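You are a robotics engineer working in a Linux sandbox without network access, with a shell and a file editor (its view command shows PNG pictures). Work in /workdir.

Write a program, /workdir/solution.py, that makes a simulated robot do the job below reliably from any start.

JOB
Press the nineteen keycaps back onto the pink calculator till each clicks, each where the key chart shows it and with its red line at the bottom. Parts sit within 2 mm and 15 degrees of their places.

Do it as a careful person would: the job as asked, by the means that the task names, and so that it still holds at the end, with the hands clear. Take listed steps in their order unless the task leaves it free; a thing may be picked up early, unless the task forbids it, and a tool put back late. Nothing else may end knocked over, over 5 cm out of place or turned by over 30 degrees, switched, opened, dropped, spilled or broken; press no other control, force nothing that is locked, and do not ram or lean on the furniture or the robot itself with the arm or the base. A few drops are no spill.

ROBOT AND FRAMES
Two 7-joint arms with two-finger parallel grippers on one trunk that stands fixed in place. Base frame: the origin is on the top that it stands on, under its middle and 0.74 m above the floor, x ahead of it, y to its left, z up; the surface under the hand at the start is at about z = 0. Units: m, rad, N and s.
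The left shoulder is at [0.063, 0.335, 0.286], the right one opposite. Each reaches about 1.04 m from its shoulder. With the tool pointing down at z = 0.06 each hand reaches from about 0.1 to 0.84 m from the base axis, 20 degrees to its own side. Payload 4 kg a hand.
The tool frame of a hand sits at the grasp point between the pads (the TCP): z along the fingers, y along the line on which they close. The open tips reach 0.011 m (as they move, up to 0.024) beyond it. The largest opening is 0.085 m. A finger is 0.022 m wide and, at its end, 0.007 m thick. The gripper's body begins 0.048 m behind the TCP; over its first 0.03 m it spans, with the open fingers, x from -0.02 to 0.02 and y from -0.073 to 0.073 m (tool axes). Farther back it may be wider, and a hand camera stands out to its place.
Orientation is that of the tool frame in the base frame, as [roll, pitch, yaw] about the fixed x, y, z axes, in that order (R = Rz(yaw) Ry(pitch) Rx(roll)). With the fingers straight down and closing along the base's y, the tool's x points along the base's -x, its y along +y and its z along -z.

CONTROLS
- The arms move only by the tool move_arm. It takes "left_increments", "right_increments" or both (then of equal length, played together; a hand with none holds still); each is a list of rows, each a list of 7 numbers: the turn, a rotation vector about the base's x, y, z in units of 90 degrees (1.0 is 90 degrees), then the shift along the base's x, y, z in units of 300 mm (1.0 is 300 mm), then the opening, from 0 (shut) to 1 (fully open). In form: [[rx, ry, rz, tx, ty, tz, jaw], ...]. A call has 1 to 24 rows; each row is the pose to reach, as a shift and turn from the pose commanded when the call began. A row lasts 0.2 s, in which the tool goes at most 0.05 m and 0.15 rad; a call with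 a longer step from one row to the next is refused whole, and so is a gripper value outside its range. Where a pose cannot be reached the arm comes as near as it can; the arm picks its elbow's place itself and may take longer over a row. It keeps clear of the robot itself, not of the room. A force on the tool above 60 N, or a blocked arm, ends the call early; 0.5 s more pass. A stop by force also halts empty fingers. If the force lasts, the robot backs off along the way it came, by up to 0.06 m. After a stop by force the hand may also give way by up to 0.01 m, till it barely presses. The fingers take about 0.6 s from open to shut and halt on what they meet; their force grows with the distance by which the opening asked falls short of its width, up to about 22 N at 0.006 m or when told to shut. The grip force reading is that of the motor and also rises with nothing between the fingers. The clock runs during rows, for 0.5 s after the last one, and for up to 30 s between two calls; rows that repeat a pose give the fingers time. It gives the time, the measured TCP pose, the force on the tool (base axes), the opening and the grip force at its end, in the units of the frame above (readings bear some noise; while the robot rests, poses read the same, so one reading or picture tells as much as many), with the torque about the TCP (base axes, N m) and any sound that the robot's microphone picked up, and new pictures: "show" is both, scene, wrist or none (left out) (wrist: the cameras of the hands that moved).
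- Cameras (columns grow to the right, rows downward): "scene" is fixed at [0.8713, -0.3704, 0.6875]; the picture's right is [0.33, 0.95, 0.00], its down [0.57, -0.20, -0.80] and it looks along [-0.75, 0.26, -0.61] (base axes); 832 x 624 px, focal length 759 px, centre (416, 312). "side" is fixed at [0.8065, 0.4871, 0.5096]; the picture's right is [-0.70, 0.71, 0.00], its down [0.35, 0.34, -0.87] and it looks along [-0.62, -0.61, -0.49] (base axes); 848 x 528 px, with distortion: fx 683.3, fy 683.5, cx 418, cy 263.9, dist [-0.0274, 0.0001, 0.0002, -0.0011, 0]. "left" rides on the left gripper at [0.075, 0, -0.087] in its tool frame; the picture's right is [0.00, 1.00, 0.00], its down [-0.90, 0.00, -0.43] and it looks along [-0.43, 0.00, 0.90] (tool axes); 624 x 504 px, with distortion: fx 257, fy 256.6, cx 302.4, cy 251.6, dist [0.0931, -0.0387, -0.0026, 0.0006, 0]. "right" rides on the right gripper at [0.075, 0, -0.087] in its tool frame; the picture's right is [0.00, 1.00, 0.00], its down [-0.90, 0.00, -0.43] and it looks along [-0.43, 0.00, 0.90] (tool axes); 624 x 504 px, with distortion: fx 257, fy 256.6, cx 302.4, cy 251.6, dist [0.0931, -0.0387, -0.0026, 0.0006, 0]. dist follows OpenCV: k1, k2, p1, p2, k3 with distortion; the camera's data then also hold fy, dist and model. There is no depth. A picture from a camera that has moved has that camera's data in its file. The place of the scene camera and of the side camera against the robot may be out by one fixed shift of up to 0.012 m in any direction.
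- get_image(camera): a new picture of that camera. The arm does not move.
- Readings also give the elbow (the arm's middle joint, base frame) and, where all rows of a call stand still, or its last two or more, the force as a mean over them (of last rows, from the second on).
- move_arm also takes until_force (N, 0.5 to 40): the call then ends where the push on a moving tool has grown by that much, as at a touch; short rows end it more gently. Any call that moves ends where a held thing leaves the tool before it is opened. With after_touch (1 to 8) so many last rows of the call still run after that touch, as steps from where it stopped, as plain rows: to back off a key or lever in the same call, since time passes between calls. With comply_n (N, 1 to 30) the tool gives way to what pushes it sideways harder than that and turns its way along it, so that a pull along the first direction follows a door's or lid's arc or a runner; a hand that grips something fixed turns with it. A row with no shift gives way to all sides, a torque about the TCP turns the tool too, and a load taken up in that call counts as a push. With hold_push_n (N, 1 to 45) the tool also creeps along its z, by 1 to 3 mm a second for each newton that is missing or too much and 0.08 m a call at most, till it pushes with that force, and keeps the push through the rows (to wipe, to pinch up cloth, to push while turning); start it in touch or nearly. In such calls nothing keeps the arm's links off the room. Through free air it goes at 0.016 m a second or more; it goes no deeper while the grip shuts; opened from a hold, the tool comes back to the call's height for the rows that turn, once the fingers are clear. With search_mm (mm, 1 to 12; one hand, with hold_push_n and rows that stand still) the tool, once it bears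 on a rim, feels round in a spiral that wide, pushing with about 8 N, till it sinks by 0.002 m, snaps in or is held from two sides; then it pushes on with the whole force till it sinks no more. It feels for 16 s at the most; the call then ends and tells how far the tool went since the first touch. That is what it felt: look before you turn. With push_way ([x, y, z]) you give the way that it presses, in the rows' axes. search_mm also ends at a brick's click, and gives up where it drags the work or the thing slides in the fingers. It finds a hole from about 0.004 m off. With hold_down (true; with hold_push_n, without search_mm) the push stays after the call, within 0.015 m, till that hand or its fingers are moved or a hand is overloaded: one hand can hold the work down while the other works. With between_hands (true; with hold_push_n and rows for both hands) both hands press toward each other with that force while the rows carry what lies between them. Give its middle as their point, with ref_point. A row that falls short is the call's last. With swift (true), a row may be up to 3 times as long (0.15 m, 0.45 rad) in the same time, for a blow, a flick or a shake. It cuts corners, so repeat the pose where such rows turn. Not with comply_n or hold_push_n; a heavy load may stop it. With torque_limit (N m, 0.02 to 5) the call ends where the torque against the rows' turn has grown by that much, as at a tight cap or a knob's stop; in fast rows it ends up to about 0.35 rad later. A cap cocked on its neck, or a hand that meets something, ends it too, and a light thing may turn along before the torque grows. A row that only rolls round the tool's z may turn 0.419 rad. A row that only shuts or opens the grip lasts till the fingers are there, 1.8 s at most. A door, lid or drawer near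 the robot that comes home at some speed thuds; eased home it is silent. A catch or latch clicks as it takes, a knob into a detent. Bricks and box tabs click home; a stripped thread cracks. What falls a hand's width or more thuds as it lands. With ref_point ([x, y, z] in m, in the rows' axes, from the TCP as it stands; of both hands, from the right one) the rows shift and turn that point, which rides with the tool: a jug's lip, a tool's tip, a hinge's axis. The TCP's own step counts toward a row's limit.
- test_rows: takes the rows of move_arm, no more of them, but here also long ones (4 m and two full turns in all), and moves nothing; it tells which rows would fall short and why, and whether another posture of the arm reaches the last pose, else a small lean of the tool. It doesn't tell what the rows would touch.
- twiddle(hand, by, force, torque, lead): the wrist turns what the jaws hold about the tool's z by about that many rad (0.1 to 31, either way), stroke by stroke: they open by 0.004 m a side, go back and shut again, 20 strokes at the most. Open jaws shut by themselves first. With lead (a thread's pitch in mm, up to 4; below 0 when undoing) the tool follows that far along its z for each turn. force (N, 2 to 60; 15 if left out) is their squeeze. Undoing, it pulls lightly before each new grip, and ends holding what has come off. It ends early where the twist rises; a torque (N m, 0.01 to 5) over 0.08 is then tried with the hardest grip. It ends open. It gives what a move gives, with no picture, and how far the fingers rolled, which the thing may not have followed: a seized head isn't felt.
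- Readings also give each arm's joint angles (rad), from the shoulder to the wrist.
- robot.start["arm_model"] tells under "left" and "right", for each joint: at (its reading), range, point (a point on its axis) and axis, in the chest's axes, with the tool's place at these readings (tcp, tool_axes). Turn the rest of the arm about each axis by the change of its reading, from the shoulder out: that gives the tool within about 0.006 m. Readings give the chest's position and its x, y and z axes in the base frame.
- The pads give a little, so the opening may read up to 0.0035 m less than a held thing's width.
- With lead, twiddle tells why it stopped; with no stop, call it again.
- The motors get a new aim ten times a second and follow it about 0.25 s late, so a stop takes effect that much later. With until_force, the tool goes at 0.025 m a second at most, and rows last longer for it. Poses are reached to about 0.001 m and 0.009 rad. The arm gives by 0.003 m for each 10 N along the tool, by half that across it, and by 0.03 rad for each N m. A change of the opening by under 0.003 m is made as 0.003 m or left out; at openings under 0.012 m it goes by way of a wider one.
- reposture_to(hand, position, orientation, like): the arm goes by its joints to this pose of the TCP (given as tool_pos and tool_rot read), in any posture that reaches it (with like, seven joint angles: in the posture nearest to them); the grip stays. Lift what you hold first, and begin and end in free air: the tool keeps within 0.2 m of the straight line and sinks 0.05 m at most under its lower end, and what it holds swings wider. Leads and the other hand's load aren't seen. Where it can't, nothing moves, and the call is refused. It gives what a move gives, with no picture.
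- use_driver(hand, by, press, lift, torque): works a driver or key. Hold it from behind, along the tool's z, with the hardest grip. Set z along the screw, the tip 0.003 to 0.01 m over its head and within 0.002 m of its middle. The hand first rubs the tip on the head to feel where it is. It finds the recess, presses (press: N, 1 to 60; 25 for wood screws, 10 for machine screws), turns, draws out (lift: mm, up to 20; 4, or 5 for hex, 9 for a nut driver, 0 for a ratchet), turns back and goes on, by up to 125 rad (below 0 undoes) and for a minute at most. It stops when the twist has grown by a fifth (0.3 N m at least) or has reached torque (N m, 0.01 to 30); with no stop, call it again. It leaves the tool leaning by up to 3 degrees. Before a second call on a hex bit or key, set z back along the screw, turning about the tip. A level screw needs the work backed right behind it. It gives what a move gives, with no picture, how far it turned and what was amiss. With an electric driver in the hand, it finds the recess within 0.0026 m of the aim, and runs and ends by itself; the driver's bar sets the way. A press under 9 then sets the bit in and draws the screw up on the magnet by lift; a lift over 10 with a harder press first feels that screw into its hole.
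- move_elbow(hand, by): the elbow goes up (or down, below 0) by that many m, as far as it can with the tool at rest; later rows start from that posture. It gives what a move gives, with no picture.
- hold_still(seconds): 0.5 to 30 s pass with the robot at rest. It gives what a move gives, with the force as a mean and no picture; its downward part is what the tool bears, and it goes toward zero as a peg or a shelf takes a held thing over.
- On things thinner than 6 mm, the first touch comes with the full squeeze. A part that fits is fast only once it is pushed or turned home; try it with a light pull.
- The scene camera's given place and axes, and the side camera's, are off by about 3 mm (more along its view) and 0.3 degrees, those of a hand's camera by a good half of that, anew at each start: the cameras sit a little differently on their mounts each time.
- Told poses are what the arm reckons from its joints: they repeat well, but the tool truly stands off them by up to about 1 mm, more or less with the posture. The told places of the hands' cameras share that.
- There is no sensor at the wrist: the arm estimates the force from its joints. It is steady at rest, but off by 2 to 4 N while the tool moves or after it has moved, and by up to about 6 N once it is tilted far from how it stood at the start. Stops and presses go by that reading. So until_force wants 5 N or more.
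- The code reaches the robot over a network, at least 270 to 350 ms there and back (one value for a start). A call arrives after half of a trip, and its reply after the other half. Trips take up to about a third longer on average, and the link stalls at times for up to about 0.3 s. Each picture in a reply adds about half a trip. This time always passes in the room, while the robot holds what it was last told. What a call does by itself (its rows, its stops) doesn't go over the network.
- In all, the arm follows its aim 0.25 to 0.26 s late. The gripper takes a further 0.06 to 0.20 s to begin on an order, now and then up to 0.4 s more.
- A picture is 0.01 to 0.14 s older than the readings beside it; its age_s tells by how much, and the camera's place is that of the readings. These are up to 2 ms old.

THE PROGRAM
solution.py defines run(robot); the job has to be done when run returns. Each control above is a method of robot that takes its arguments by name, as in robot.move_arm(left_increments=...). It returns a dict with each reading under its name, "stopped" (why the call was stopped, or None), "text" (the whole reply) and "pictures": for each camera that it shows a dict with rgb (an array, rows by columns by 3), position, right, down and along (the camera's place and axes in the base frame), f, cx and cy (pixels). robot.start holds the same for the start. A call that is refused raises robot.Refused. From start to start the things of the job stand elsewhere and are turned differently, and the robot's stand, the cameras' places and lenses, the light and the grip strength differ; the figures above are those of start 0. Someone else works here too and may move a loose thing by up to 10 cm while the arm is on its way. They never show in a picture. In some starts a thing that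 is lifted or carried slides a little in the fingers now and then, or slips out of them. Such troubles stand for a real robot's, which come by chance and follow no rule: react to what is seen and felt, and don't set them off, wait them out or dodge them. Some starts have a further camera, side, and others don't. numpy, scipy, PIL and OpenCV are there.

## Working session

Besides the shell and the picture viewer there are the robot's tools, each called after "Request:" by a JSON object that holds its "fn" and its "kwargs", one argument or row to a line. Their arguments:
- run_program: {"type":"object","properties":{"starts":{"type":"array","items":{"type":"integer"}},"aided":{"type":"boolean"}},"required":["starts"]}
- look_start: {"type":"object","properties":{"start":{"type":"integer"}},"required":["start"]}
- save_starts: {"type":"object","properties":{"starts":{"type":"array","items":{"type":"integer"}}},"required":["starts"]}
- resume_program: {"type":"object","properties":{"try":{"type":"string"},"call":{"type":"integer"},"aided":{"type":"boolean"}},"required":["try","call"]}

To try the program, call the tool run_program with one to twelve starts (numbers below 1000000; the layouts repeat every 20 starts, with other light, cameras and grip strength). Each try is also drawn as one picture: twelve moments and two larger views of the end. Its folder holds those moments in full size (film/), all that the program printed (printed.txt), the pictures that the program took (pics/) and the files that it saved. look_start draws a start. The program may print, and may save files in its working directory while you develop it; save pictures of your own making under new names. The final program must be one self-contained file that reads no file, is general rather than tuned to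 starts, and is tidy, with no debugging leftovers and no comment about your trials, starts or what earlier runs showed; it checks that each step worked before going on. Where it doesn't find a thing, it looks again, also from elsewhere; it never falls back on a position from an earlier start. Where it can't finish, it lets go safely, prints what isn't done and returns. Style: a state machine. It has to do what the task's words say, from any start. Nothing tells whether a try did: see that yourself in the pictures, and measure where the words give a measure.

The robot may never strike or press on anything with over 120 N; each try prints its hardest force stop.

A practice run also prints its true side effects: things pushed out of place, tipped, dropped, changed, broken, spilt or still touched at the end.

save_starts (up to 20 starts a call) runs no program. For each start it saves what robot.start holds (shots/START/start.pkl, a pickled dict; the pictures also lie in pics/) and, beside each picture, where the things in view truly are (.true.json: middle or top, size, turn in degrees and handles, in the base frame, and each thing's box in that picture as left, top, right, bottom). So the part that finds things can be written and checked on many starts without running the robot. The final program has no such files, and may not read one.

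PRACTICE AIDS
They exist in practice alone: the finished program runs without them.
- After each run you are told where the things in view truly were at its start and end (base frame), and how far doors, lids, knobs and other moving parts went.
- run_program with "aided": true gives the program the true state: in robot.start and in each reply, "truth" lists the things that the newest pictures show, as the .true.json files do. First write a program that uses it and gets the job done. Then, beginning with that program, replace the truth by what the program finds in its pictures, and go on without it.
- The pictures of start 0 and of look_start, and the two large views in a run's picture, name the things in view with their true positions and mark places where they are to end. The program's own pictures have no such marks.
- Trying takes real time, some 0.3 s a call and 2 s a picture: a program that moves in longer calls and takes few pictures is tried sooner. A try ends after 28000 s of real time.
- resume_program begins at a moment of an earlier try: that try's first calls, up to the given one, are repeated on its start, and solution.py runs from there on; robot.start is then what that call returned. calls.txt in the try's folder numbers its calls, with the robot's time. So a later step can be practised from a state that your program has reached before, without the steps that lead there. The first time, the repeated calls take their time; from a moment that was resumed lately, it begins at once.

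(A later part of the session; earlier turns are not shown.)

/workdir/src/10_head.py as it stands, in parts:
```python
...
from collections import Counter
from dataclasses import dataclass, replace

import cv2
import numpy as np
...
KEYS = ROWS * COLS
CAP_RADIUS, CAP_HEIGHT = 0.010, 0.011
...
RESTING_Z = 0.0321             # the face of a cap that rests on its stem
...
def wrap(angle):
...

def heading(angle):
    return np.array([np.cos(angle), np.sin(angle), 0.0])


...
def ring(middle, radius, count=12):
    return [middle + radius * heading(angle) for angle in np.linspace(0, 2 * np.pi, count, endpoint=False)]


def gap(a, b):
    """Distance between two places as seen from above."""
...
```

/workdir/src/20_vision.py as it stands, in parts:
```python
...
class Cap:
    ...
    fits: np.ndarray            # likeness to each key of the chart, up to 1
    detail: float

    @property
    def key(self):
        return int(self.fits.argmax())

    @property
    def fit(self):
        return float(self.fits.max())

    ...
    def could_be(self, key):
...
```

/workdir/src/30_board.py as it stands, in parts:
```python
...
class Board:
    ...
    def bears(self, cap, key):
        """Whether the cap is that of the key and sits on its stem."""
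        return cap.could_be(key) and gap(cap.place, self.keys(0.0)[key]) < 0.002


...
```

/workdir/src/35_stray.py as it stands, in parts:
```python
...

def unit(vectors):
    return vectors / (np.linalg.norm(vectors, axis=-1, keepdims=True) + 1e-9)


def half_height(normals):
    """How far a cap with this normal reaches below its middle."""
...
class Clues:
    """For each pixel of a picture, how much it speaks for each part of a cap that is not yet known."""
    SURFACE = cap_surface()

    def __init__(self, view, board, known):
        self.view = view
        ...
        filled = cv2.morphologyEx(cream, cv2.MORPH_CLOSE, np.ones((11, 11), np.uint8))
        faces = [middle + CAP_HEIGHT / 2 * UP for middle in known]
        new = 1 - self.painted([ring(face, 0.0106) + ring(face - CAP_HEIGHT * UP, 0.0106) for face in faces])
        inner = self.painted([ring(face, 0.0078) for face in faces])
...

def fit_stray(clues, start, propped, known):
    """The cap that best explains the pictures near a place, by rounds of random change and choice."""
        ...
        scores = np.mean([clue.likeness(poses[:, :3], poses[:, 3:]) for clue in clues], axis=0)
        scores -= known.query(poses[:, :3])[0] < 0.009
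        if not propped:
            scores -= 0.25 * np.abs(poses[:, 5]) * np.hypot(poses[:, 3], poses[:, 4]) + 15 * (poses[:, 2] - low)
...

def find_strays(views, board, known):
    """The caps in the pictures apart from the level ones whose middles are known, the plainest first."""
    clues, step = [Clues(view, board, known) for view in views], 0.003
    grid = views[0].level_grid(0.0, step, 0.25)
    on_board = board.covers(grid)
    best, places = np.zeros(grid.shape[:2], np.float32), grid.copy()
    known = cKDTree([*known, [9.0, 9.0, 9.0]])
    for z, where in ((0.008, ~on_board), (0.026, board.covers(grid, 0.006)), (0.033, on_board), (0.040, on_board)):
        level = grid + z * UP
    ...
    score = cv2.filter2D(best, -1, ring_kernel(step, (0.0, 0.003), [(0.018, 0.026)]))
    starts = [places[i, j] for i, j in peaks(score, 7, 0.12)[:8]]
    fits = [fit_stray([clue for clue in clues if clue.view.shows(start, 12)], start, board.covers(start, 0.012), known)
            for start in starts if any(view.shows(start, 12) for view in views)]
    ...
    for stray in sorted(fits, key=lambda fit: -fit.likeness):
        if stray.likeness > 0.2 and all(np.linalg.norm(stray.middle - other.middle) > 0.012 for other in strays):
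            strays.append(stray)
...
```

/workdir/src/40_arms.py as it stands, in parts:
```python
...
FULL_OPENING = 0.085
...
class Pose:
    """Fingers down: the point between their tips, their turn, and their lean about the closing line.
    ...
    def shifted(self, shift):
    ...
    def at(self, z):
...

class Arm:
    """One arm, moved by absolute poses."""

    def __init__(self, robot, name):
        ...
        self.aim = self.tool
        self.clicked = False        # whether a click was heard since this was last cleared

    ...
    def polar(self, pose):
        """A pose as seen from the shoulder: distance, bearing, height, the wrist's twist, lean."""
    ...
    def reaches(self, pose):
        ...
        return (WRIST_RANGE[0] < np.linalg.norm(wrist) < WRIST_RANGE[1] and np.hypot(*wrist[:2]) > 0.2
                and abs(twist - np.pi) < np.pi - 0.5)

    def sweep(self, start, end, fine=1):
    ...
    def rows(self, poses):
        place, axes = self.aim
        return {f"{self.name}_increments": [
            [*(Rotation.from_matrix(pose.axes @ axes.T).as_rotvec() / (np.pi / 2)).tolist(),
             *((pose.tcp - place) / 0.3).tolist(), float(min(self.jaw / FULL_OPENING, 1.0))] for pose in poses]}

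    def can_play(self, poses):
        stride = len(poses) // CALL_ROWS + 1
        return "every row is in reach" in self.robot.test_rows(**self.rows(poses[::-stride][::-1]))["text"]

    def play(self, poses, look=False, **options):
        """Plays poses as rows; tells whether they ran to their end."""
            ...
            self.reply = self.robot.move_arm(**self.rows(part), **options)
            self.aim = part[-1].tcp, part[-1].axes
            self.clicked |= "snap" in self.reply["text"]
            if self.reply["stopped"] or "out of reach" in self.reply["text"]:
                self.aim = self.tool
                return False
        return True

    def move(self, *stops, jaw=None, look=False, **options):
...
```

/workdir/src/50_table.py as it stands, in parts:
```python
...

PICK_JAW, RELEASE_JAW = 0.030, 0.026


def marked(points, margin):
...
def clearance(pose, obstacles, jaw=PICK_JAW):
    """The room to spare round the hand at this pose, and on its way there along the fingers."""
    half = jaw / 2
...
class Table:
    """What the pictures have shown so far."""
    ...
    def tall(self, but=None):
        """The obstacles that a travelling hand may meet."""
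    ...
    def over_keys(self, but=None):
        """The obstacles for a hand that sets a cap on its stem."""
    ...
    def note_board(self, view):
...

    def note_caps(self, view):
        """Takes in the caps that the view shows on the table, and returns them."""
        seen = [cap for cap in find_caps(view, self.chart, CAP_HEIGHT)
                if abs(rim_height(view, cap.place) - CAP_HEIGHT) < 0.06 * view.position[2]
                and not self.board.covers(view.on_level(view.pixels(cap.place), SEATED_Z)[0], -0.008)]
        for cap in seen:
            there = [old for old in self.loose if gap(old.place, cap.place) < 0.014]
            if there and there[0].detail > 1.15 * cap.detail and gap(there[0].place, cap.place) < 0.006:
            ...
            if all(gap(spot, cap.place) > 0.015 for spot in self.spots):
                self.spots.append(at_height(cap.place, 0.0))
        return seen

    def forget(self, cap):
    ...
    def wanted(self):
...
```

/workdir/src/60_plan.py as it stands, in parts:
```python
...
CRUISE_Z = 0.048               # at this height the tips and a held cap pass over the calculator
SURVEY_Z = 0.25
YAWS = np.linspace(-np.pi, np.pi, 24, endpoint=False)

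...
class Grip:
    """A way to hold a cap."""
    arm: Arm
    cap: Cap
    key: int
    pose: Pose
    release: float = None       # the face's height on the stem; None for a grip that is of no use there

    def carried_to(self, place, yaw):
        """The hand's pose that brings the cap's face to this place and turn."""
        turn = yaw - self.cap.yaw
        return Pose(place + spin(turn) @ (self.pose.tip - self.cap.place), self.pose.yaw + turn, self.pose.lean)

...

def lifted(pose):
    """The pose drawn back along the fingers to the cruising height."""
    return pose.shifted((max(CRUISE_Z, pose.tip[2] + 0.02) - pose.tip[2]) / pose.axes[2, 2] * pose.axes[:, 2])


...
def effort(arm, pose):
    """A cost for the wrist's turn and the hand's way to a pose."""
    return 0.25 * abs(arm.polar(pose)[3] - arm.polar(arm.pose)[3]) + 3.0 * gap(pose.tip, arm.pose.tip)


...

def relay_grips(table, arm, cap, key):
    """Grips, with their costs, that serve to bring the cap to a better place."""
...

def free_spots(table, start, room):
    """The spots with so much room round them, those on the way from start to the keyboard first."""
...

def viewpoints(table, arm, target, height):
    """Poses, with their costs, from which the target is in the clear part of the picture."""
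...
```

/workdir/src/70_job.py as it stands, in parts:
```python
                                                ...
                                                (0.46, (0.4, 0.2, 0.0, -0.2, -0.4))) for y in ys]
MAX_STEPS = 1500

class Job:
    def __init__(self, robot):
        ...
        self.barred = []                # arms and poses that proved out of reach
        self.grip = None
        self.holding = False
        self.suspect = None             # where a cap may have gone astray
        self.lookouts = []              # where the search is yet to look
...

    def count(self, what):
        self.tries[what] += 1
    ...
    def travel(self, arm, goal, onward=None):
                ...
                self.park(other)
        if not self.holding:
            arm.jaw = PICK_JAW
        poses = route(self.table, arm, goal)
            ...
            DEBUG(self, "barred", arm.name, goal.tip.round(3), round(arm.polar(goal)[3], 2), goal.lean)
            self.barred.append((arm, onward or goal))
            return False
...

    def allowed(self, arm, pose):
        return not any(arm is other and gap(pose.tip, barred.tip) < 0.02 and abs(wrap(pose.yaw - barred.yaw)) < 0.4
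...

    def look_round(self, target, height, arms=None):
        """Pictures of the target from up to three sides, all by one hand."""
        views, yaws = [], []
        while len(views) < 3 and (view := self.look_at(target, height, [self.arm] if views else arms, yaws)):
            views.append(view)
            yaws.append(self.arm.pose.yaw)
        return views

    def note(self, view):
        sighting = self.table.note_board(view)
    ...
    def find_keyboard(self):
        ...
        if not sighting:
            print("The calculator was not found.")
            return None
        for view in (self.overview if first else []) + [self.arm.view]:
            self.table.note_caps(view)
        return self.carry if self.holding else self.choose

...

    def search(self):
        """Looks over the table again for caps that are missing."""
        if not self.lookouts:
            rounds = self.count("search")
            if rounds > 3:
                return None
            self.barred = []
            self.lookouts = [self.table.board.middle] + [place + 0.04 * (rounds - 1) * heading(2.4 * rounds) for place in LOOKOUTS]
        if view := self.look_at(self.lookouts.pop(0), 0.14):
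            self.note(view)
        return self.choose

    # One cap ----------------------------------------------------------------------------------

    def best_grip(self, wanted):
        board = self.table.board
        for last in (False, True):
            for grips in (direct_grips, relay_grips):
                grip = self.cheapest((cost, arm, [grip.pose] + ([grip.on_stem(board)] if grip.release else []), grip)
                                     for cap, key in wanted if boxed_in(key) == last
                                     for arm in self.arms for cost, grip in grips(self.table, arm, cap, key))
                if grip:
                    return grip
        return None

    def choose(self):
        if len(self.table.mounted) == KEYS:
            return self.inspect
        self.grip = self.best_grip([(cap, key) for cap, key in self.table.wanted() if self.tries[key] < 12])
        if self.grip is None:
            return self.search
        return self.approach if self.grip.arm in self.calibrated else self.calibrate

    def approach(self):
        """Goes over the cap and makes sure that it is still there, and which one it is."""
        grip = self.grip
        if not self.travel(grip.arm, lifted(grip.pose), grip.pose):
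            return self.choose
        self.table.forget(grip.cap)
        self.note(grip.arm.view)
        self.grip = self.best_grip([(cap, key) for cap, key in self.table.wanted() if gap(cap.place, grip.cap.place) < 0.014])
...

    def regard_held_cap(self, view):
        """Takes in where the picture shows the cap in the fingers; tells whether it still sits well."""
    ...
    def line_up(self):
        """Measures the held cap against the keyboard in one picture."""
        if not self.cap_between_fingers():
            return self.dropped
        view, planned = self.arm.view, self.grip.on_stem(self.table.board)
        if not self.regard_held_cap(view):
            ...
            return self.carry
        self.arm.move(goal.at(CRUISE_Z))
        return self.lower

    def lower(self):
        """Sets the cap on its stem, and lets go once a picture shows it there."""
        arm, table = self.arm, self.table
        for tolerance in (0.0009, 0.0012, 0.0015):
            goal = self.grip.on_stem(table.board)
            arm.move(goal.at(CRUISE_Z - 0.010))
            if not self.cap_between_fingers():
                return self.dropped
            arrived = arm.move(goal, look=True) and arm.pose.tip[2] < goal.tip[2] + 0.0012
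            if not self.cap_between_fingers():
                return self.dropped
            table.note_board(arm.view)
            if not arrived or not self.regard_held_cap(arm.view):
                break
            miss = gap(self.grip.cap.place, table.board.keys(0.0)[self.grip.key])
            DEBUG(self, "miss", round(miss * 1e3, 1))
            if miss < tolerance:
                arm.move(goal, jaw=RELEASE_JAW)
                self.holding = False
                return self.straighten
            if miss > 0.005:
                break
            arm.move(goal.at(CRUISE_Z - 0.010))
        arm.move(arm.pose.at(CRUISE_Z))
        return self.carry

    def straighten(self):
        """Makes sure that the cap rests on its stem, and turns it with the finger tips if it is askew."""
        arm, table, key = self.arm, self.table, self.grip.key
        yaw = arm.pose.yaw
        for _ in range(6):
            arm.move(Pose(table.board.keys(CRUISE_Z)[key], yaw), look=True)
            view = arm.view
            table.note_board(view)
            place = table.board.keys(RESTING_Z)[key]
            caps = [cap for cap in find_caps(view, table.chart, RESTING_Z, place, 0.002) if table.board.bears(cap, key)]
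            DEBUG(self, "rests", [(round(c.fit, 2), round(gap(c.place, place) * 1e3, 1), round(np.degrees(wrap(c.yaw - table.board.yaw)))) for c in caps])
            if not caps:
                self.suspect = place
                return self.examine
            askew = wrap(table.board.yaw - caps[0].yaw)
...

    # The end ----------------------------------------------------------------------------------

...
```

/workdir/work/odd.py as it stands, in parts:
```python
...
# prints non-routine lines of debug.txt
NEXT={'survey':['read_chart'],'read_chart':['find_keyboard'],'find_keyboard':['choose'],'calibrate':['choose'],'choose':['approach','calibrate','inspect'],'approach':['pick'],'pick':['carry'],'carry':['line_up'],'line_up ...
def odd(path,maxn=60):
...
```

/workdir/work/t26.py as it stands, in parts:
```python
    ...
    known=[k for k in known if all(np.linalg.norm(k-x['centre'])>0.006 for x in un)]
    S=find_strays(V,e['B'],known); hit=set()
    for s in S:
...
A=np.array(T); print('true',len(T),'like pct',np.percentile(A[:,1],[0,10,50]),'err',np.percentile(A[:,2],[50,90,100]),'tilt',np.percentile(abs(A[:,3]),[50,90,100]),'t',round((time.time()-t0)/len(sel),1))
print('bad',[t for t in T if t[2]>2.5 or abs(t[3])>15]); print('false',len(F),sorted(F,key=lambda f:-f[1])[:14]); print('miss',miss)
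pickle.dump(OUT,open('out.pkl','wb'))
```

View /workdir/work/b.png

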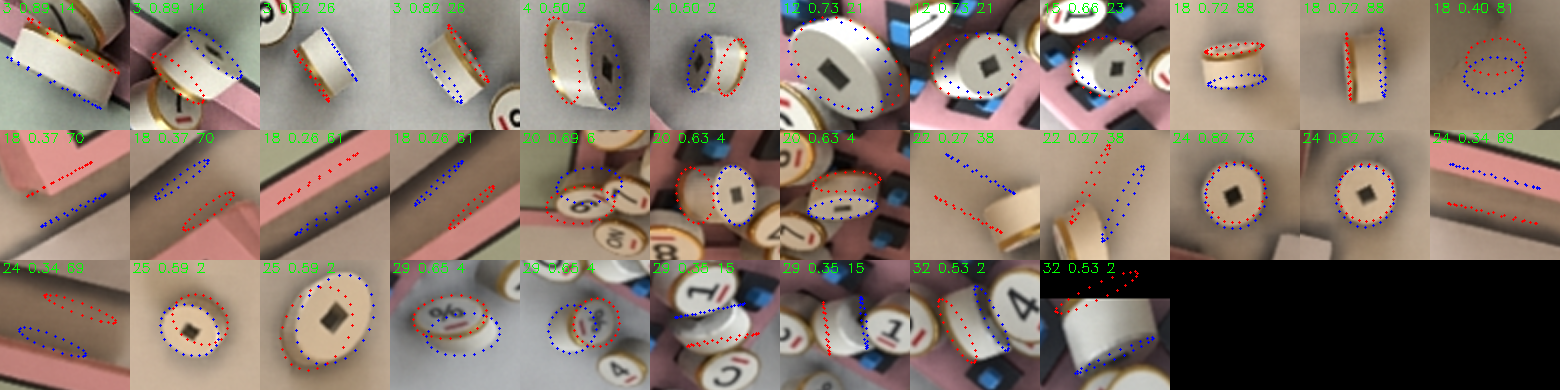

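```bash
cd /workdir && python3 - <<'E'
def sub(p,a,b,n=1):
    s=open(p).read(); assert a in s,(p,a); open(p,'w').write(s.replace(a,b,n))
p='src/35_stray.py'
sub(p,'''        faces = [middle + CAP_HEIGHT / 2 * UP for middle in known]
''','')
sub(p,'def __init__(self, view, board, known):','def __init__(self, view, board, faces):')
sub(p,"of a cap that is not yet known.","of a cap other than those with these faces.")
sub(p,"        scores -= known.query(poses[:, :3])[0] < 0.009\n","")
sub(p,"propped, known):","propped):")
sub(p,"board.covers(start, 0.012), known)","board.covers(start, 0.012))")
sub(p,'''def find_strays(views, board, known):
    """The caps in the pictures apart from the level ones whose middles are known, the plainest first."""
    clues, step = [Clues(view, board, known) for view in views], 0.003
''','''def find_strays(clues, board):
    """The caps that the clues of one or more pictures point to, the plainest first."""
    views, step = [clue.view for clue in clues], 0.003
''')
sub(p,"    known = cKDTree([*known, [9.0, 9.0, 9.0]])\n","")
sub(p,"peaks(score, 7, 0.12)[:8]","peaks(score, 5, 0.15)[:14]")
sub(p,"stray.likeness > 0.2 and all(np.linalg.norm(stray.middle - other.middle) > 0.012","stray.likeness > 0.3 and all(np.linalg.norm(stray.middle - other.middle) > 0.01")
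p='src/50_table.py'
sub(p,'''    def note_caps(self, view):
        """Takes in the caps that the view shows on the table, and returns them."""
        seen = [cap for cap in find_caps(view, self.chart, CAP_HEIGHT)
                if abs(rim_height(view, cap.place) - CAP_HEIGHT) < 0.06 * view.position[2]
                and not self.board.covers(view.on_level(view.pixels(cap.place), SEATED_Z)[0], -0.008)]
        for cap in seen:
''','''    def lying(self, view):
        """The caps that the view shows face up on the table."""
        return [cap for cap in find_caps(view, self.chart, CAP_HEIGHT)
                if abs(rim_height(view, cap.place) - CAP_HEIGHT) < 0.06 * view.position[2]
                and not self.board.covers(view.on_level(view.pixels(cap.place), SEATED_Z)[0], -0.008)]

    def seated(self, view):
        """The caps that the view shows plainly where they were pressed home."""
        return [cap for cap in find_caps(view, self.chart, SEATED_Z)
                if cap.key in self.mounted and cap.fit > 0.88 and self.board.bears(cap, cap.key)]

    def strays_in(self, views):
        """The caps in the views that neither lie face up on the table nor are home."""
        clues = [Clues(view, self.board, [cap.place for cap in self.lying(view) + self.seated(view)]) for view in views]
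        faces = [*self.board.keys(SEATED_Z)[list(self.mounted)], *(cap.place for cap in self.loose)]
        return [stray for stray in find_strays(clues, self.board) if not any(
            gap(stray.middle, face) < 0.006 and stray.normal[2] > 0.85 and abs(stray.middle[2] + CAP_HEIGHT / 2 - face[2]) < 0.006
            for face in faces)]

    def note_caps(self, view):
        for cap in self.lying(view):
''')
sub(p,'''                self.spots.append(at_height(cap.place, 0.0))
        return seen
''','''                self.spots.append(at_height(cap.place, 0.0))
''')
p='work/t26.py'
sub(p,"    S=find_strays(V,e['B'],known); hit=set()","""    if e['run'] not in CH: CH[e['run']]=chart_of(e['run'])
    tb=Table.__new__(Table); tb.chart=CH[e['run']]; tb.board=e['B']; tb.loose=[Cap(p,0,None,0) for p in e['loose']]
    tb.mounted=e['mounted']|{k for k in range(20) if any(gap(f,e['B'].keys(0)[k])<0.003 and f[2]>0.02 for f in flat)}
    S=tb.strays_in(V); hit=set()""")
sub(p,"T=[];","CH={};T=[];")
sub(p,"print('bad',[t for t in T if t[2]>2.5 or abs(t[3])>15]); print('false',len(F),sorted(F,key=lambda f:-f[1])[:14]);","print('bad',[t for t in T if t[2]>4.5 or abs(t[3])>15]); print('false',len(F));")
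E
cd work; python3 t26.py 3; python3 t28.py "lambda n,s,d: (d>0.0055 and s.likeness<0.9) or s.likeness<0.65 or s.middle[2]>0.033"
cat > t29.py <<'E'
from lib import *
for run in ('013_start1','013_start11','013_start5','013_start15'):
    ch=chart_of(run); R=[]
    for n in names(run)[:40:2]:
        v=View(shot(f'{run}/pics/{n}'))
        for c in find_caps(v,ch,CAP_HEIGHT):
            h=(rim_height(v,c.place)-CAP_HEIGHT)/v.position[2]
            if abs(h)<0.08 and c.fit>0.88: R.append((v.position[2]<0.2,h))
    R=np.array(R); print(run,[np.percentile(R[R[:,0]==k,1],[0,5,50,95,100]).round(3) for k in (1,0)])
E
python3 t29.py
```

```text
true 64 like pct [0.5   0.658 0.905] err [1.3 3.4 6.5] tilt [ 3.   7.7 12. ] t 2.0
bad [(20, 1.33, 5.1, 3, 37), (20, 0.63, 5.7, 5, 147), (30, 0.72, 6.5, 8, 0)]
false 25
miss [(2, 27, 40), (3, 27, 40), (7, 27, 40), (17, 26, 37), (19, 26, 37), (25, 26, 37), (29, 26, 90), (30, 26, 90), (32, 26, 90), (34, 26, 90)]
013_start1 [array([-0.055, -0.034, -0.012, -0.001,  0.029]), array([-0.039, -0.027, -0.011,  0.018,  0.076])]
013_start11 [array([-0.06 , -0.046, -0.027, -0.011, -0.006]), array([-0.032, -0.03 , -0.012,  0.016,  0.075])]
013_start5 [array([-0.051, -0.03 , -0.002,  0.018,  0.031]), array([-0.046, -0.034, -0.011,  0.022,  0.06 ])]
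013_start15 [array([-0.053, -0.033, -0.014,  0.006,  0.04 ]), array([-0.071, -0.059, -0.022,  0.038,  0.077])]
```

View /workdir/work/a.png

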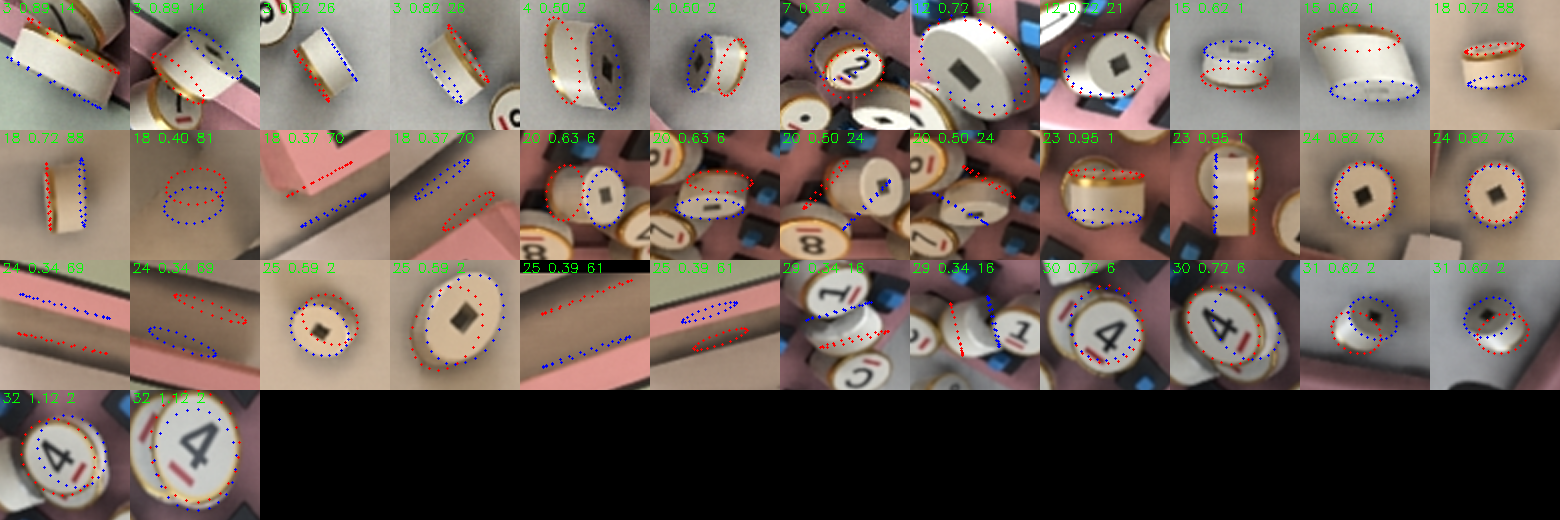

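```bash
cd /workdir
python3 - <<'E'
def sub(p,a,b,n=1):
    s=open(p).read(); assert a in s,(p,a); open(p,'w').write(s.replace(a,b,n))
p='src/20_vision.py'
sub(p,'''    detail: float

    @property
    def key(self):''','''    detail: float
    normal = UP

    @property
    def middle(self):
        return self.place - CAP_HEIGHT / 2 * UP

    @property
    def key(self):''')
p='src/40_arms.py'
sub(p,'''class Arm:
''','''class Dropped(Exception):
    """The held cap has left the fingers."""


class Arm:
''')
sub(p,'''        self.clicked = False ''','''        self.barred = []            # poses that proved out of reach
        self.holding = False
        self.clicked = False ''')
sub(p,'''                and abs(twist - np.pi) < np.pi - 0.5)
''','''                and abs(twist - np.pi) < np.pi - 0.5 and not any(
                    gap(pose.tip, other.tip) < 0.02 and pose.tip[2] < other.tip[2] + 0.02
                    and abs(wrap(pose.yaw - other.yaw)) < 0.4 and abs(pose.lean - other.lean) < 0.05 for other in self.barred))
''')
sub(p,'''        place, axes = self.aim
        return {f"{self.name}_increments": [
            [*(Rotation.from_matrix(pose.axes @ axes.T).as_rotvec() / (np.pi / 2)).tolist(),
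             *((pose.tcp - place) / 0.3).tolist(), float(min(self.jaw / FULL_OPENING, 1.0))] for pose in poses]}
''','''        place, axes = self.aim
        rows, last = [], np.zeros(3)
        for pose in poses:
            turn = Rotation.from_matrix(pose.axes @ axes.T).as_rotvec()
            last = min((turn + 2 * np.pi * k * unit(turn) for k in (0, -1, 1)), key=lambda same: np.linalg.norm(same - last))
            rows.append(np.r_[last / (np.pi / 2), (pose.tcp - place) / 0.3, min(self.jaw / FULL_OPENING, 1.0)].tolist())
        return {f"{self.name}_increments": rows}
''')
sub(p,'''            self.aim = part[-1].tcp, part[-1].axes
            self.clicked |= "snap" in self.reply["text"]
            if self.reply["stopped"] or "out of reach" in self.reply["text"]:
                self.aim = self.tool
                return False
''','''            text = self.reply["text"]
            stopped = self.reply["stopped"] or "out of reach" in text
            self.aim = self.tool if stopped else (part[-1].tcp, part[-1].axes)
            self.clicked |= "snap" in text
            if self.holding and (self.opening < CAP_HEIGHT / 2 or "left the tool" in text):
                self.holding = False
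                raise Dropped
            if stopped:
                return False
''')
sub('src/35_stray.py','''def unit(vectors):
    return vectors / (np.linalg.norm(vectors, axis=-1, keepdims=True) + 1e-9)


''','')
sub('src/10_head.py','''def heading(angle):''','''def unit(vectors):
    return vectors / (np.linalg.norm(vectors, axis=-1, keepdims=True) + 1e-12)


def heading(angle):''')
p='src/60_plan.py'
s=open(p).read()
a=s.index('def relay_grips'); b=s.index('def free_spots')
s=s[:a]+'''def righted(grip, leans):
    """How near to lying face up the cap comes if it is set down at each of these leans: 0 to 1."""
    normal = grip.pose.axes.T @ grip.cap.normal
    upward = np.sin(leans) * normal[0] - np.cos(leans) * normal[2]
    return np.interp(upward, [-1.0, -0.5, -0.25, 0.0, 0.5, 0.75, 1.0], [0.0, 0.05, 0.42, 0.5, 0.5, 0.92, 1.0])


def first_touch(cap, axes):
    """How far past a cap's middle the finger tips must be to meet it at its widest on both sides."""
    rim = np.array(ring(np.zeros(3), CAP_RADIUS, 36)) @ np.linalg.svd(cap.normal[None])[2][::-1]
    _, aside, ahead = (np.vstack([rim + CAP_HEIGHT / 2 * cap.normal, rim - CAP_HEIGHT / 2 * cap.normal]) @ axes).T
    return max(ahead[np.abs(aside - edge) < 0.0005].min() for edge in (aside.min(), aside.max()))


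def relay_grips(table, arm, cap, key=None):
    """Grips, with their costs, that serve to bring a cap to a better place or the right way up."""
    obstacles = nearby(table.obstacles(but=cap), cap.middle)
    below = half_height(cap.normal) - 0.002
    for lean, yaw in product(LEANS, YAWS):
        axes = Pose(cap.middle, yaw, lean).axes
        square = abs(axes[:, 1] @ cap.normal)
        misfit = square * np.sqrt(1 - min(square, 1.0) ** 2)
        if misfit > 0.25 or not workable(arm, Pose(cap.middle, yaw, lean)):
            continue
        touch = first_touch(cap, axes)
        deepest = min((below - PAD_HALF_WIDTH * abs(np.sin(lean))) / np.cos(lean), 0.004)
        for ahead, aside in product(np.arange(deepest, touch + 0.0005, -0.0015), (0.0, 0.005, -0.005)):
            grip = Grip(arm, cap, key, Pose(cap.middle + axes @ [aside, 0.0, ahead], yaw, lean))
            if (room := clearance(grip.pose, obstacles)) > 0:
                yield (effort(arm, grip.pose) - 200 * min(room, 0.012) - 700 * min(ahead - touch, 0.005) + 100 * abs(aside)
                       + 2 * abs(lean) + 5 * misfit - 12 * righted(grip, LEANS).max()), grip
                break


'''+s[b:]
a=s.index('def viewpoints')
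s=s[:a]+'''def rightings(table, grip):
    """Poses that set a stray cap down, first those that bring it nearest to lying face up."""
    arm, obstacles, options = grip.arm, table.obstacles(), []
    for spot in free_spots(table, arm.pose.tip, 0.022)[:12]:
        around = nearby(obstacles, spot)
        for (lean, worth), yaw in product(zip(LEANS, righted(grip, LEANS)), YAWS[::2]):
            turn = Pose(spot, yaw, lean).axes @ grip.pose.axes.T
            tip = at_height(spot, half_height(turn @ grip.cap.normal)) + turn @ (grip.pose.tip - grip.cap.middle)
            pose = Pose(at_height(tip, max(tip[2], 0.0007 + PAD_HALF_WIDTH * abs(np.sin(lean)))), yaw, lean)
            if workable(arm, pose) and (room := clearance(pose, around)) > 0.004:
                options.append((effort(arm, pose) - 100 * min(room, 0.015) + abs(lean) - 20 * worth, pose))
    return [pose for _, pose in sorted(options, key=lambda option: option[0])]


'''+s[a:]
s=s.replace('''def lifted(pose):
    """The pose drawn back along the fingers to the cruising height."""
    return pose.shifted((max(CRUISE_Z, pose.tip[2] + 0.02) - pose.tip[2]) / pose.axes[2, 2] * pose.axes[:, 2])
''','''def lifted(pose, z=CRUISE_Z):
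    """The pose drawn back along the fingers, or as nearly so as leads it up steeply, to this height."""
    back = -Pose(pose.tip, pose.yaw, np.clip(pose.lean, -0.5, 0.5)).axes[:, 2]
    return pose.shifted((z - pose.tip[2]) / back[2] * back)
''')
s=s.replace('''SURVEY_Z = 0.25
''','''STRAY_Z = 0.066                # the same for a cap that is held in any way
SURVEY_Z = 0.25
''')
s=s.replace('''endpoint=False)

# How far''','''endpoint=False)
LEANS = np.array([-0.5, -0.25, 0.0, 0.25, 0.5, 0.7, 0.9])

# How far''')
s=s.replace('''    arm: Arm
    cap: Cap
    key: int
    pose: Pose
    release: float = None       # the face's height on the stem; None for a grip that is of no use there
''','''    arm: Arm
    cap: "Cap | Stray"
    key: int                    # None for a stray
    pose: Pose
    release: float = None       # the face's height on the stem; None for a grip that is of no use there

    @property
    def cruise(self):
        return STRAY_Z if self.key is None else CRUISE_Z
''')
s=s.replace('''    """A cost for the wrist's turn and the hand's way to a pose."""
    return 0.25 * abs(arm.polar(pose)[3] - arm.polar(arm.pose)[3]) + 3.0 * gap(pose.tip, arm.pose.tip)
''','''    """A cost for the wrist's turn and bend, and for the hand's way to a pose."""
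    now, twist = arm.pose, arm.polar(pose)[3]
    return 0.25 * abs(twist - arm.polar(now)[3]) + pose.lean * np.cos(twist) + 3.0 * gap(pose.tip, now.tip)
''')
open(p,'w').write(s)
sub('src/10_head.py','from dataclasses import dataclass, replace\n','from dataclasses import dataclass, replace\nfrom itertools import product\n')
sub('src/50_table.py','PICK_JAW, RELEASE_JAW = 0.030, 0.026\n','PICK_JAW, RELEASE_JAW = 0.030, 0.026\nPAD_HALF_WIDTH = 0.011\n')
sub('src/50_table.py','''    """The room to spare round the hand at this pose, and on its way there along the fingers."""''','''    """The room to spare round the hand at this pose, and on its way there along the fingers."""''')

p='src/70_job.py'
s=open(p).read()
def rep(a,b):
    global s
    assert a in s,a
    s=s.replace(a,b,1)
def between(a,b,new):
    global s
    i=s.index(a); j=s.index(b,i); s=s[:i]+new+s[j:]
between('MAX_STEPS = 1500','    def count(self','''MAX_TRIES, MAX_CHOICES = 12, 300


class Job:
    def __init__(self, robot):
        self.arms = [Arm(robot, name) for name in ("right", "left")]
        self.arm = self.arms[0]         # the arm at work
        self.table = Table(self.arms)
        self.overview = []              # the pictures of the first look round
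        self.parked, self.calibrated = set(), set()
        self.grip = None
        self.suspects = []              # places where a cap may have gone astray
        self.cleared = []               # such places that were examined in this round of the search
        self.lookouts = []              # where the search is yet to look
        self.tries = Counter()
        self.random = np.random.default_rng(0)

    def run(self):
        state = self.survey
        while state:
            DEBUG(self, state.__name__)
            try:
                state = state()
            except Dropped:
                state = self.dropped
        self.finish()

''')
rep('''        if not self.holding:
            arm.jaw = PICK_JAW''','''        if not arm.holding:
            arm.jaw = PICK_JAW''')
rep("self.barred.append((arm, onward or goal))","arm.barred.append(onward or goal)")
between('    def allowed(self','    def look_round','''    def ranked(self, options):
        """The choices of (cost, arm, choice), the cheapest first."""
        return [choice for _, _, choice in sorted(options, key=lambda option: option[0] + 1.5 * (option[1] is not self.arm))]

    def look_at(self, target, height, arms=None, unlike=()):
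        """A picture of the target from about this height and from another side than the given yaws, or None."""
        arms = arms or ([self.arm] if self.arm.holding else self.arms)
        options = self.ranked((cost, arm, (arm, pose)) for arm in arms for cost, pose in viewpoints(self.table, arm, target, height)
                              if all(abs(wrap(pose.yaw - yaw)) > 1.4 for yaw in unlike))
        for arm, pose in islice((option for option in options if option[0].reaches(option[1])), 8):
            if self.travel(arm, pose):
                return arm.view
        return None

''')
between('    def look_round','    def note(self','''    def look_round(self, target, height, arms=None):
        """Pictures of the target from up to three sides, all by one hand."""
        yaws = []
        while len(yaws) < 3 and (view := self.look_at(target, height, [self.arm] if yaws else arms, yaws)):
            yaws.append(self.arm.pose.yaw)
            yield view

''')
rep('''            print("The calculator was not found.")
            return None
''','''            print("The calculator was not found.")
            self.tries["choose"] = MAX_CHOICES
            return self.set_down if self.arm.holding else None
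''')
rep("return self.carry if self.holding else self.choose","return self.carry if self.arm.holding else self.choose")
between('    def search(self)','    def regard_held_cap','''    def search(self):
        """Looks over the table again for caps that are missing."""
        if not self.lookouts:
            rounds = self.count("search")
            if rounds > 3:
                return None
            for arm in self.arms:
                arm.barred = []
            self.cleared = []
            self.lookouts = [self.table.board.middle] + [place + 0.04 * (rounds - 1) * heading(2.4 * rounds) for place in LOOKOUTS]
        if view := self.look_at(self.lookouts.pop(0), 0.12):
            self.note(view)
            self.suspect(self.table.strays_in([view]))
        return self.choose

    # One cap ----------------------------------------------------------------------------------

    def best_grip(self, wanted):
        """The best grip for any of these caps and keys; chance has a say for those that gave trouble."""
        for last, grips in product((False, True), (direct_grips, relay_grips)):
            ranked = self.ranked((cost + 0.4 * max(self.tries[key] - 1, 0) * self.random.random(), arm, grip)
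                                 for cap, key in wanted if boxed_in(key) == last
                                 for arm in self.arms for cost, grip in grips(self.table, arm, cap, key))
            if ranked:
                return ranked[0]
        return None

    def choose(self):
        """Decides what to do next."""
        table = self.table
        if self.count("choose") > MAX_CHOICES:
            return None
        if len(table.mounted) == KEYS:
            return self.inspect
        if self.suspects:
            return self.examine
        rescues = self.ranked((cost + 0.3 * self.tries["rescue"] * self.random.random(), arm, grip) for stray in table.strays
                              for arm in self.arms for cost, grip in relay_grips(table, arm, stray))
        if rescues and self.tries["rescue"] < MAX_TRIES:
            self.grip = rescues[0]
            return self.rescue
        self.grip = self.best_grip([(cap, key) for cap, key in table.wanted() if self.tries[key] < MAX_TRIES])
        if self.grip is None:
            return self.search
        return self.approach if self.grip.arm in self.calibrated else self.calibrate

    def approach(self):
        """Goes over the cap and makes sure that it is still there, and which one it is."""
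        grip = self.grip
        if not self.travel(grip.arm, lifted(grip.pose), grip.pose):
            return self.choose
        self.table.forget(grip.cap)
        self.note(grip.arm.view)
        self.grip = self.best_grip([(cap, key) for cap, key in self.table.wanted() if gap(cap.place, grip.cap.place) < 0.014])
        if self.grip is None or self.grip.arm is not grip.arm or (grip.release and not self.grip.release):
            self.count(grip.key)
            return self.choose
        alike = abs(wrap(self.grip.pose.yaw - grip.pose.yaw)) < 0.6 and abs(self.grip.pose.lean - grip.pose.lean) < 0.3
        return self.pick if alike or self.travel(grip.arm, lifted(self.grip.pose), self.grip.pose) else self.choose

    def grasp(self, thinnest):
        """Goes down round the cap, shuts the fingers and lifts it; tells whether they hold it."""
        arm, grip = self.arm, self.grip
        arm.move(lifted(grip.pose, grip.cruise))
        arm.move(grip.pose, until_force=10)
        if np.linalg.norm(arm.pose.tip - grip.pose.tip) < 0.003:
            arm.move(arm.pose, jaw=0.0)
            arm.holding, arm.clicked = thinnest < arm.opening < 2 * CAP_RADIUS + 0.004, False
        self.table.forget(grip.cap)
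        self.grip = replace(grip, pose=arm.pose)
        if not arm.holding:
            arm.move(arm.pose, jaw=PICK_JAW)
            self.suspects.append(grip.cap.middle)
        arm.move(lifted(grip.pose, grip.cruise))
        return arm.holding

    def pick(self):
        self.count(self.grip.key)
        if not self.grasp(2 * CAP_RADIUS - 0.003):
            return self.choose
        cap, pose = self.grip.cap, self.grip.pose
        centred = cap.place - (cap.place - pose.tip) @ pose.axes[:, 1] * pose.axes[:, 1]
        self.grip = replace(self.grip, cap=replace(cap, place=centred))
        return self.carry if self.grip.release else self.set_down

    def carry(self):
        """Brings the cap over its stem, or as near it as leaves the keyboard in view."""
        table, goal = self.table, self.grip.on_stem(self.table.board)
        if (self.count(("carry", self.grip.key)) % 5 == 0 or not workable(self.arm, goal)
                or clearance(goal, table.over_keys(), RELEASE_JAW) <= 0):
            return self.set_down
        towards_camera = goal.axes[:, 0]
        hover = goal.at(CRUISE_Z).shifted(min((table.board.middle - goal.tip) @ towards_camera + 0.005, 0.0) * towards_camera)
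        if not (self.arm.reaches(hover) and clearance(hover, table.tall()) > 0.004):
            hover = goal.at(CRUISE_Z)
        return self.line_up if self.travel(self.arm, hover, goal) else self.set_down

''')
rep('''        """Measures the held cap against the keyboard in one picture."""
        if not self.cap_between_fingers():
            return self.dropped
''','''        """Measures the held cap against the keyboard in one picture."""
''')
rep('''        self.arm.move(goal.at(CRUISE_Z))
        return self.lower
''','''        return self.lower
''')
between('    def lower(self)','    # The end','''    def lower(self):
        """Sets the cap on its stem, and lets go once a picture shows it there."""
        arm, table = self.arm, self.table
        height = CRUISE_Z
        for tolerance in (0.001, 0.0012, 0.0015):
            goal = self.grip.on_stem(table.board)
            arm.move(arm.pose.at(height), goal.at(height), goal.at(CRUISE_Z - 0.010))
            arrived = arm.move(goal, look=True) and arm.pose.tip[2] < goal.tip[2] + 0.0012
            table.note_board(arm.view)
            if not arrived or not self.regard_held_cap(arm.view):
                break
            miss, height = gap(self.grip.cap.place, table.board.keys(0.0)[self.grip.key]), CRUISE_Z - 0.010
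            DEBUG(self, "miss", round(miss * 1e3, 1))
            if miss < tolerance:
                arm.holding = False
                arm.move(goal, jaw=RELEASE_JAW)
                arm.move(goal.at(CRUISE_Z), look=True)
                return self.check_seat
            if miss > 0.005:
                break
        arm.move(arm.pose.at(CRUISE_Z))
        if arrived or self.count(("blocked", self.grip.key)) % 2:
            return self.carry
        self.suspects.append(goal.tip)
        return self.set_down

    def check_seat(self):
        """Makes sure that the cap rests on its stem before it is pressed."""
        table, key, view = self.table, self.grip.key, self.arm.view
        table.note_board(view)
        place = table.board.keys(RESTING_Z)[key]
        caps = find_caps(view, table.chart, RESTING_Z, place, 0.002) + [table.chart.read(view, place, table.board.yaw)]
        DEBUG(self, "rests", [(round(c.fit, 2), round(gap(c.place, place) * 1e3, 1), round(np.degrees(wrap(c.yaw - table.board.yaw)))) for c in caps])
        if any(table.board.bears(cap, key) for cap in caps):
            return self.press
        self.suspects.append(place)
        return self.examine

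    def press(self):
        """Presses the cap home with shut fingers, harder each time till it clicks."""
        arm, key = self.arm, self.grip.key
        above = Pose(self.table.board.keys(SEATED_Z + 0.008)[key], arm.pose.yaw)
        arm.move(above.at(CRUISE_Z), jaw=0.0)
        arm.move(above)
        for depth in (0.005, 0.008, 0.011):
            arm.move(above.at(SEATED_Z), above.at(SEATED_Z - depth))
            DEBUG(self, "press", depth, arm.clicked)
            level = abs(arm.pose.tip[2] - SEATED_Z) < 0.0025
            if arm.clicked or not level:
                break
        home = level and (arm.clicked or arm.pose.tip[2] < SEATED_Z)
        arm.move(above.at(CRUISE_Z))
        if not home:
            self.count(("press", key))
            self.suspects.append(above.tip)
            return self.examine
        self.table.mounted.add(key)
        self.tries["search"] = self.tries["rescue"] = 0
        return self.choose

    def set_down(self):
        """Puts the held cap on a bare spot, to be gripped anew; failing all spots, back where it was."""
        arm, grip, table = self.arm, self.grip, self.table
        for pose in rightings(table, grip) if grip.key is None else stopovers(table, self.arms, grip):
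            if workable(arm, pose) and self.travel(arm, lifted(pose, grip.cruise), pose):
                self.note(arm.view)
                if clearance(pose, table.obstacles()) > 0.002:
                    break
        else:
            pose = self.origin
            self.travel(arm, lifted(pose, grip.cruise))
        arm.move(pose.shifted(0.0003 * UP), until_force=6)
        arm.holding = False
        arm.move(arm.pose, jaw=arm.opening + 0.005)
        arm.play([arm.pose] * 4)
        arm.move(lifted(pose), look=True)
        self.note(arm.view)
        if all(gap(cap.place, pose.tip) > 0.025 for cap in table.loose):
            self.suspects.insert(0, pose.tip)
        return self.choose

    # Caps that have gone astray ---------------------------------------------------------------

    def dropped(self):
        """Gets clear, and notes where to look for the cap."""
        arm, board = self.arm, self.table.board
        place = arm.pose.tip
        arm.move(arm.pose.at(max(place[2], 0.075)))
        self.suspects[:0] = [place] + [board.middle] * int(board.covers(place, 0.06) and gap(place, board.middle) > 0.04)
        return self.examine

    def suspect(self, strays):
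        for stray in strays:
            if all(gap(stray.middle, place) > 0.025 for place in self.suspects + self.cleared):
                self.suspects.append(stray.middle)

    def examine(self):
        """Looks at a suspected place from three sides, unless all caps turn out to be in order."""
        table, place, views = self.table, at_height(self.suspects.pop(0), CAP_HEIGHT), []
        table.strays = [replace(stray) for stray in table.strays]
        for view in self.look_round(place, 0.075):
            views.append(view)
            sighting = self.note(view)
            for key, cap in sighting.caps.items() if sighting else ():
                if key not in table.mounted and table.board.bears(cap, key) and self.tries["press", key] < 2:
                    return self.reach_key(cap, key)
            if not table.strays and len({cap.key for cap in table.loose if cap.sure} | table.mounted) == KEYS:
                self.suspects = []
                return self.choose
        found = [stray for stray in table.strays_in(views) if stray.likeness > 0.45] if views else []
        DEBUG(self, "strays", len(views), [((s.middle * 1e3).round().tolist(), s.normal.round(2).tolist(), round(s.likeness, 2)) for s in found])
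        self.cleared.append(place)
        table.strays = ([stray for stray in table.strays if gap(stray.middle, place) > 0.05]
                        + [stray for stray in found if gap(stray.middle, place) <= 0.05])
        self.suspect([stray for stray in found if gap(stray.middle, place) > 0.05])
        return self.choose

    def reach_key(self, cap, key):
        """Goes over a cap that was found on its own stem."""
        table = self.table
        table.strays = [stray for stray in table.strays if gap(stray.middle, cap.place) > 0.01]
        poses = [(arm, Pose(table.board.keys(SEATED_Z)[key], yaw)) for arm in self.arms for yaw in YAWS]
        for arm, pose in self.ranked((effort(arm, pose), arm, (arm, pose)) for arm, pose in poses if clearance(pose, table.tall()) > 0):
            if workable(arm, pose) and self.travel(arm, pose.at(CRUISE_Z), pose):
                self.grip, arm.clicked = Grip(arm, cap, key, pose), False
                return self.check_seat if self.count(("seat", key)) < 3 else self.press
        return self.choose

    def rescue(self):
        """Picks up a cap that does not lie face up on the table."""
        grip = self.grip
        if not self.travel(grip.arm, lifted(grip.pose, grip.cruise), grip.pose):
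            return self.choose
        self.count("rescue")
        return self.set_down if self.grasp(CAP_HEIGHT - 0.003) else self.choose

''')
rep("        table.strays = [replace(stray) for stray in table.strays]\n","")
rep('''        self.grip = replace(grip, pose=arm.pose)
        if not arm.holding:''','''        self.grip, self.origin = replace(grip, pose=arm.pose), arm.pose
        if not arm.holding:''')
rep('''        self.grip = None
        self.suspects''','''        self.grip = None
        self.origin = None              # the pose at which the held cap was taken
        self.suspects''')
open(p,'w').write(s)
sub('src/10_head.py','import product','import islice, product')
sub('src/30_board.py','''        """Whether the cap is that of the key and sits on its stem."""
        return cap.could_be(key) and gap(cap.place, self.keys(0.0)[key]) < 0.002
''','''        """Whether the cap is that of the key and sits on its stem the right way round."""
        return cap.could_be(key) and gap(cap.place, self.keys(0.0)[key]) < 0.002 and abs(wrap(cap.yaw - self.yaw)) < 0.22
''')
sub('work/odd.py',"'lower':['straighten'],'straighten':['press'],","'lower':['check_seat'],'check_seat':['press'],")
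E
cat > work/exp5.py <<'E'

class Exp(Job):
    """releases caps on purpose during carries, to practise the recovery"""
    rng=None; n=0
    def carry(self):
        A=self.arm; T=self.table
        if self.rng is None: self.rng=np.random.default_rng(int(abs(A.pose.tip[1])*1e5)); self.done=set()
        rng=self.rng
        if self.grip.key not in self.done and len(T.mounted)%3==2:
            self.done.add(self.grip.key); self.done.add(len(T.mounted)+100)
            goal=self.grip.on_stem(T.board)
            for _ in range(20):
                f=rng.choice([rng.uniform(0,0.6),rng.uniform(0.7,1.0)])
                p=Pose(at_height(A.pose.tip*(1-f)+goal.tip*f+rng.uniform(-0.01,0.01,3),0.05),A.pose.yaw,rng.choice([0,0.3,-0.3,0.6]))
                if A.reaches(p) and clearance(p,T.tall())>0.015 and self.travel(A,p):
                    A.holding=False; A.move(p,jaw=PICK_JAW); DEBUG(self,'LETGO'); raise Dropped
        return Job.carry(self)

def _run(robot):
    Exp(robot).run()
E
./build.sh && python3 -m pyflakes solution.py 2>/dev/null; cat src/*.py work/debug.py work/exp5.py > solution.py
```

```text
1605 solution.py
```

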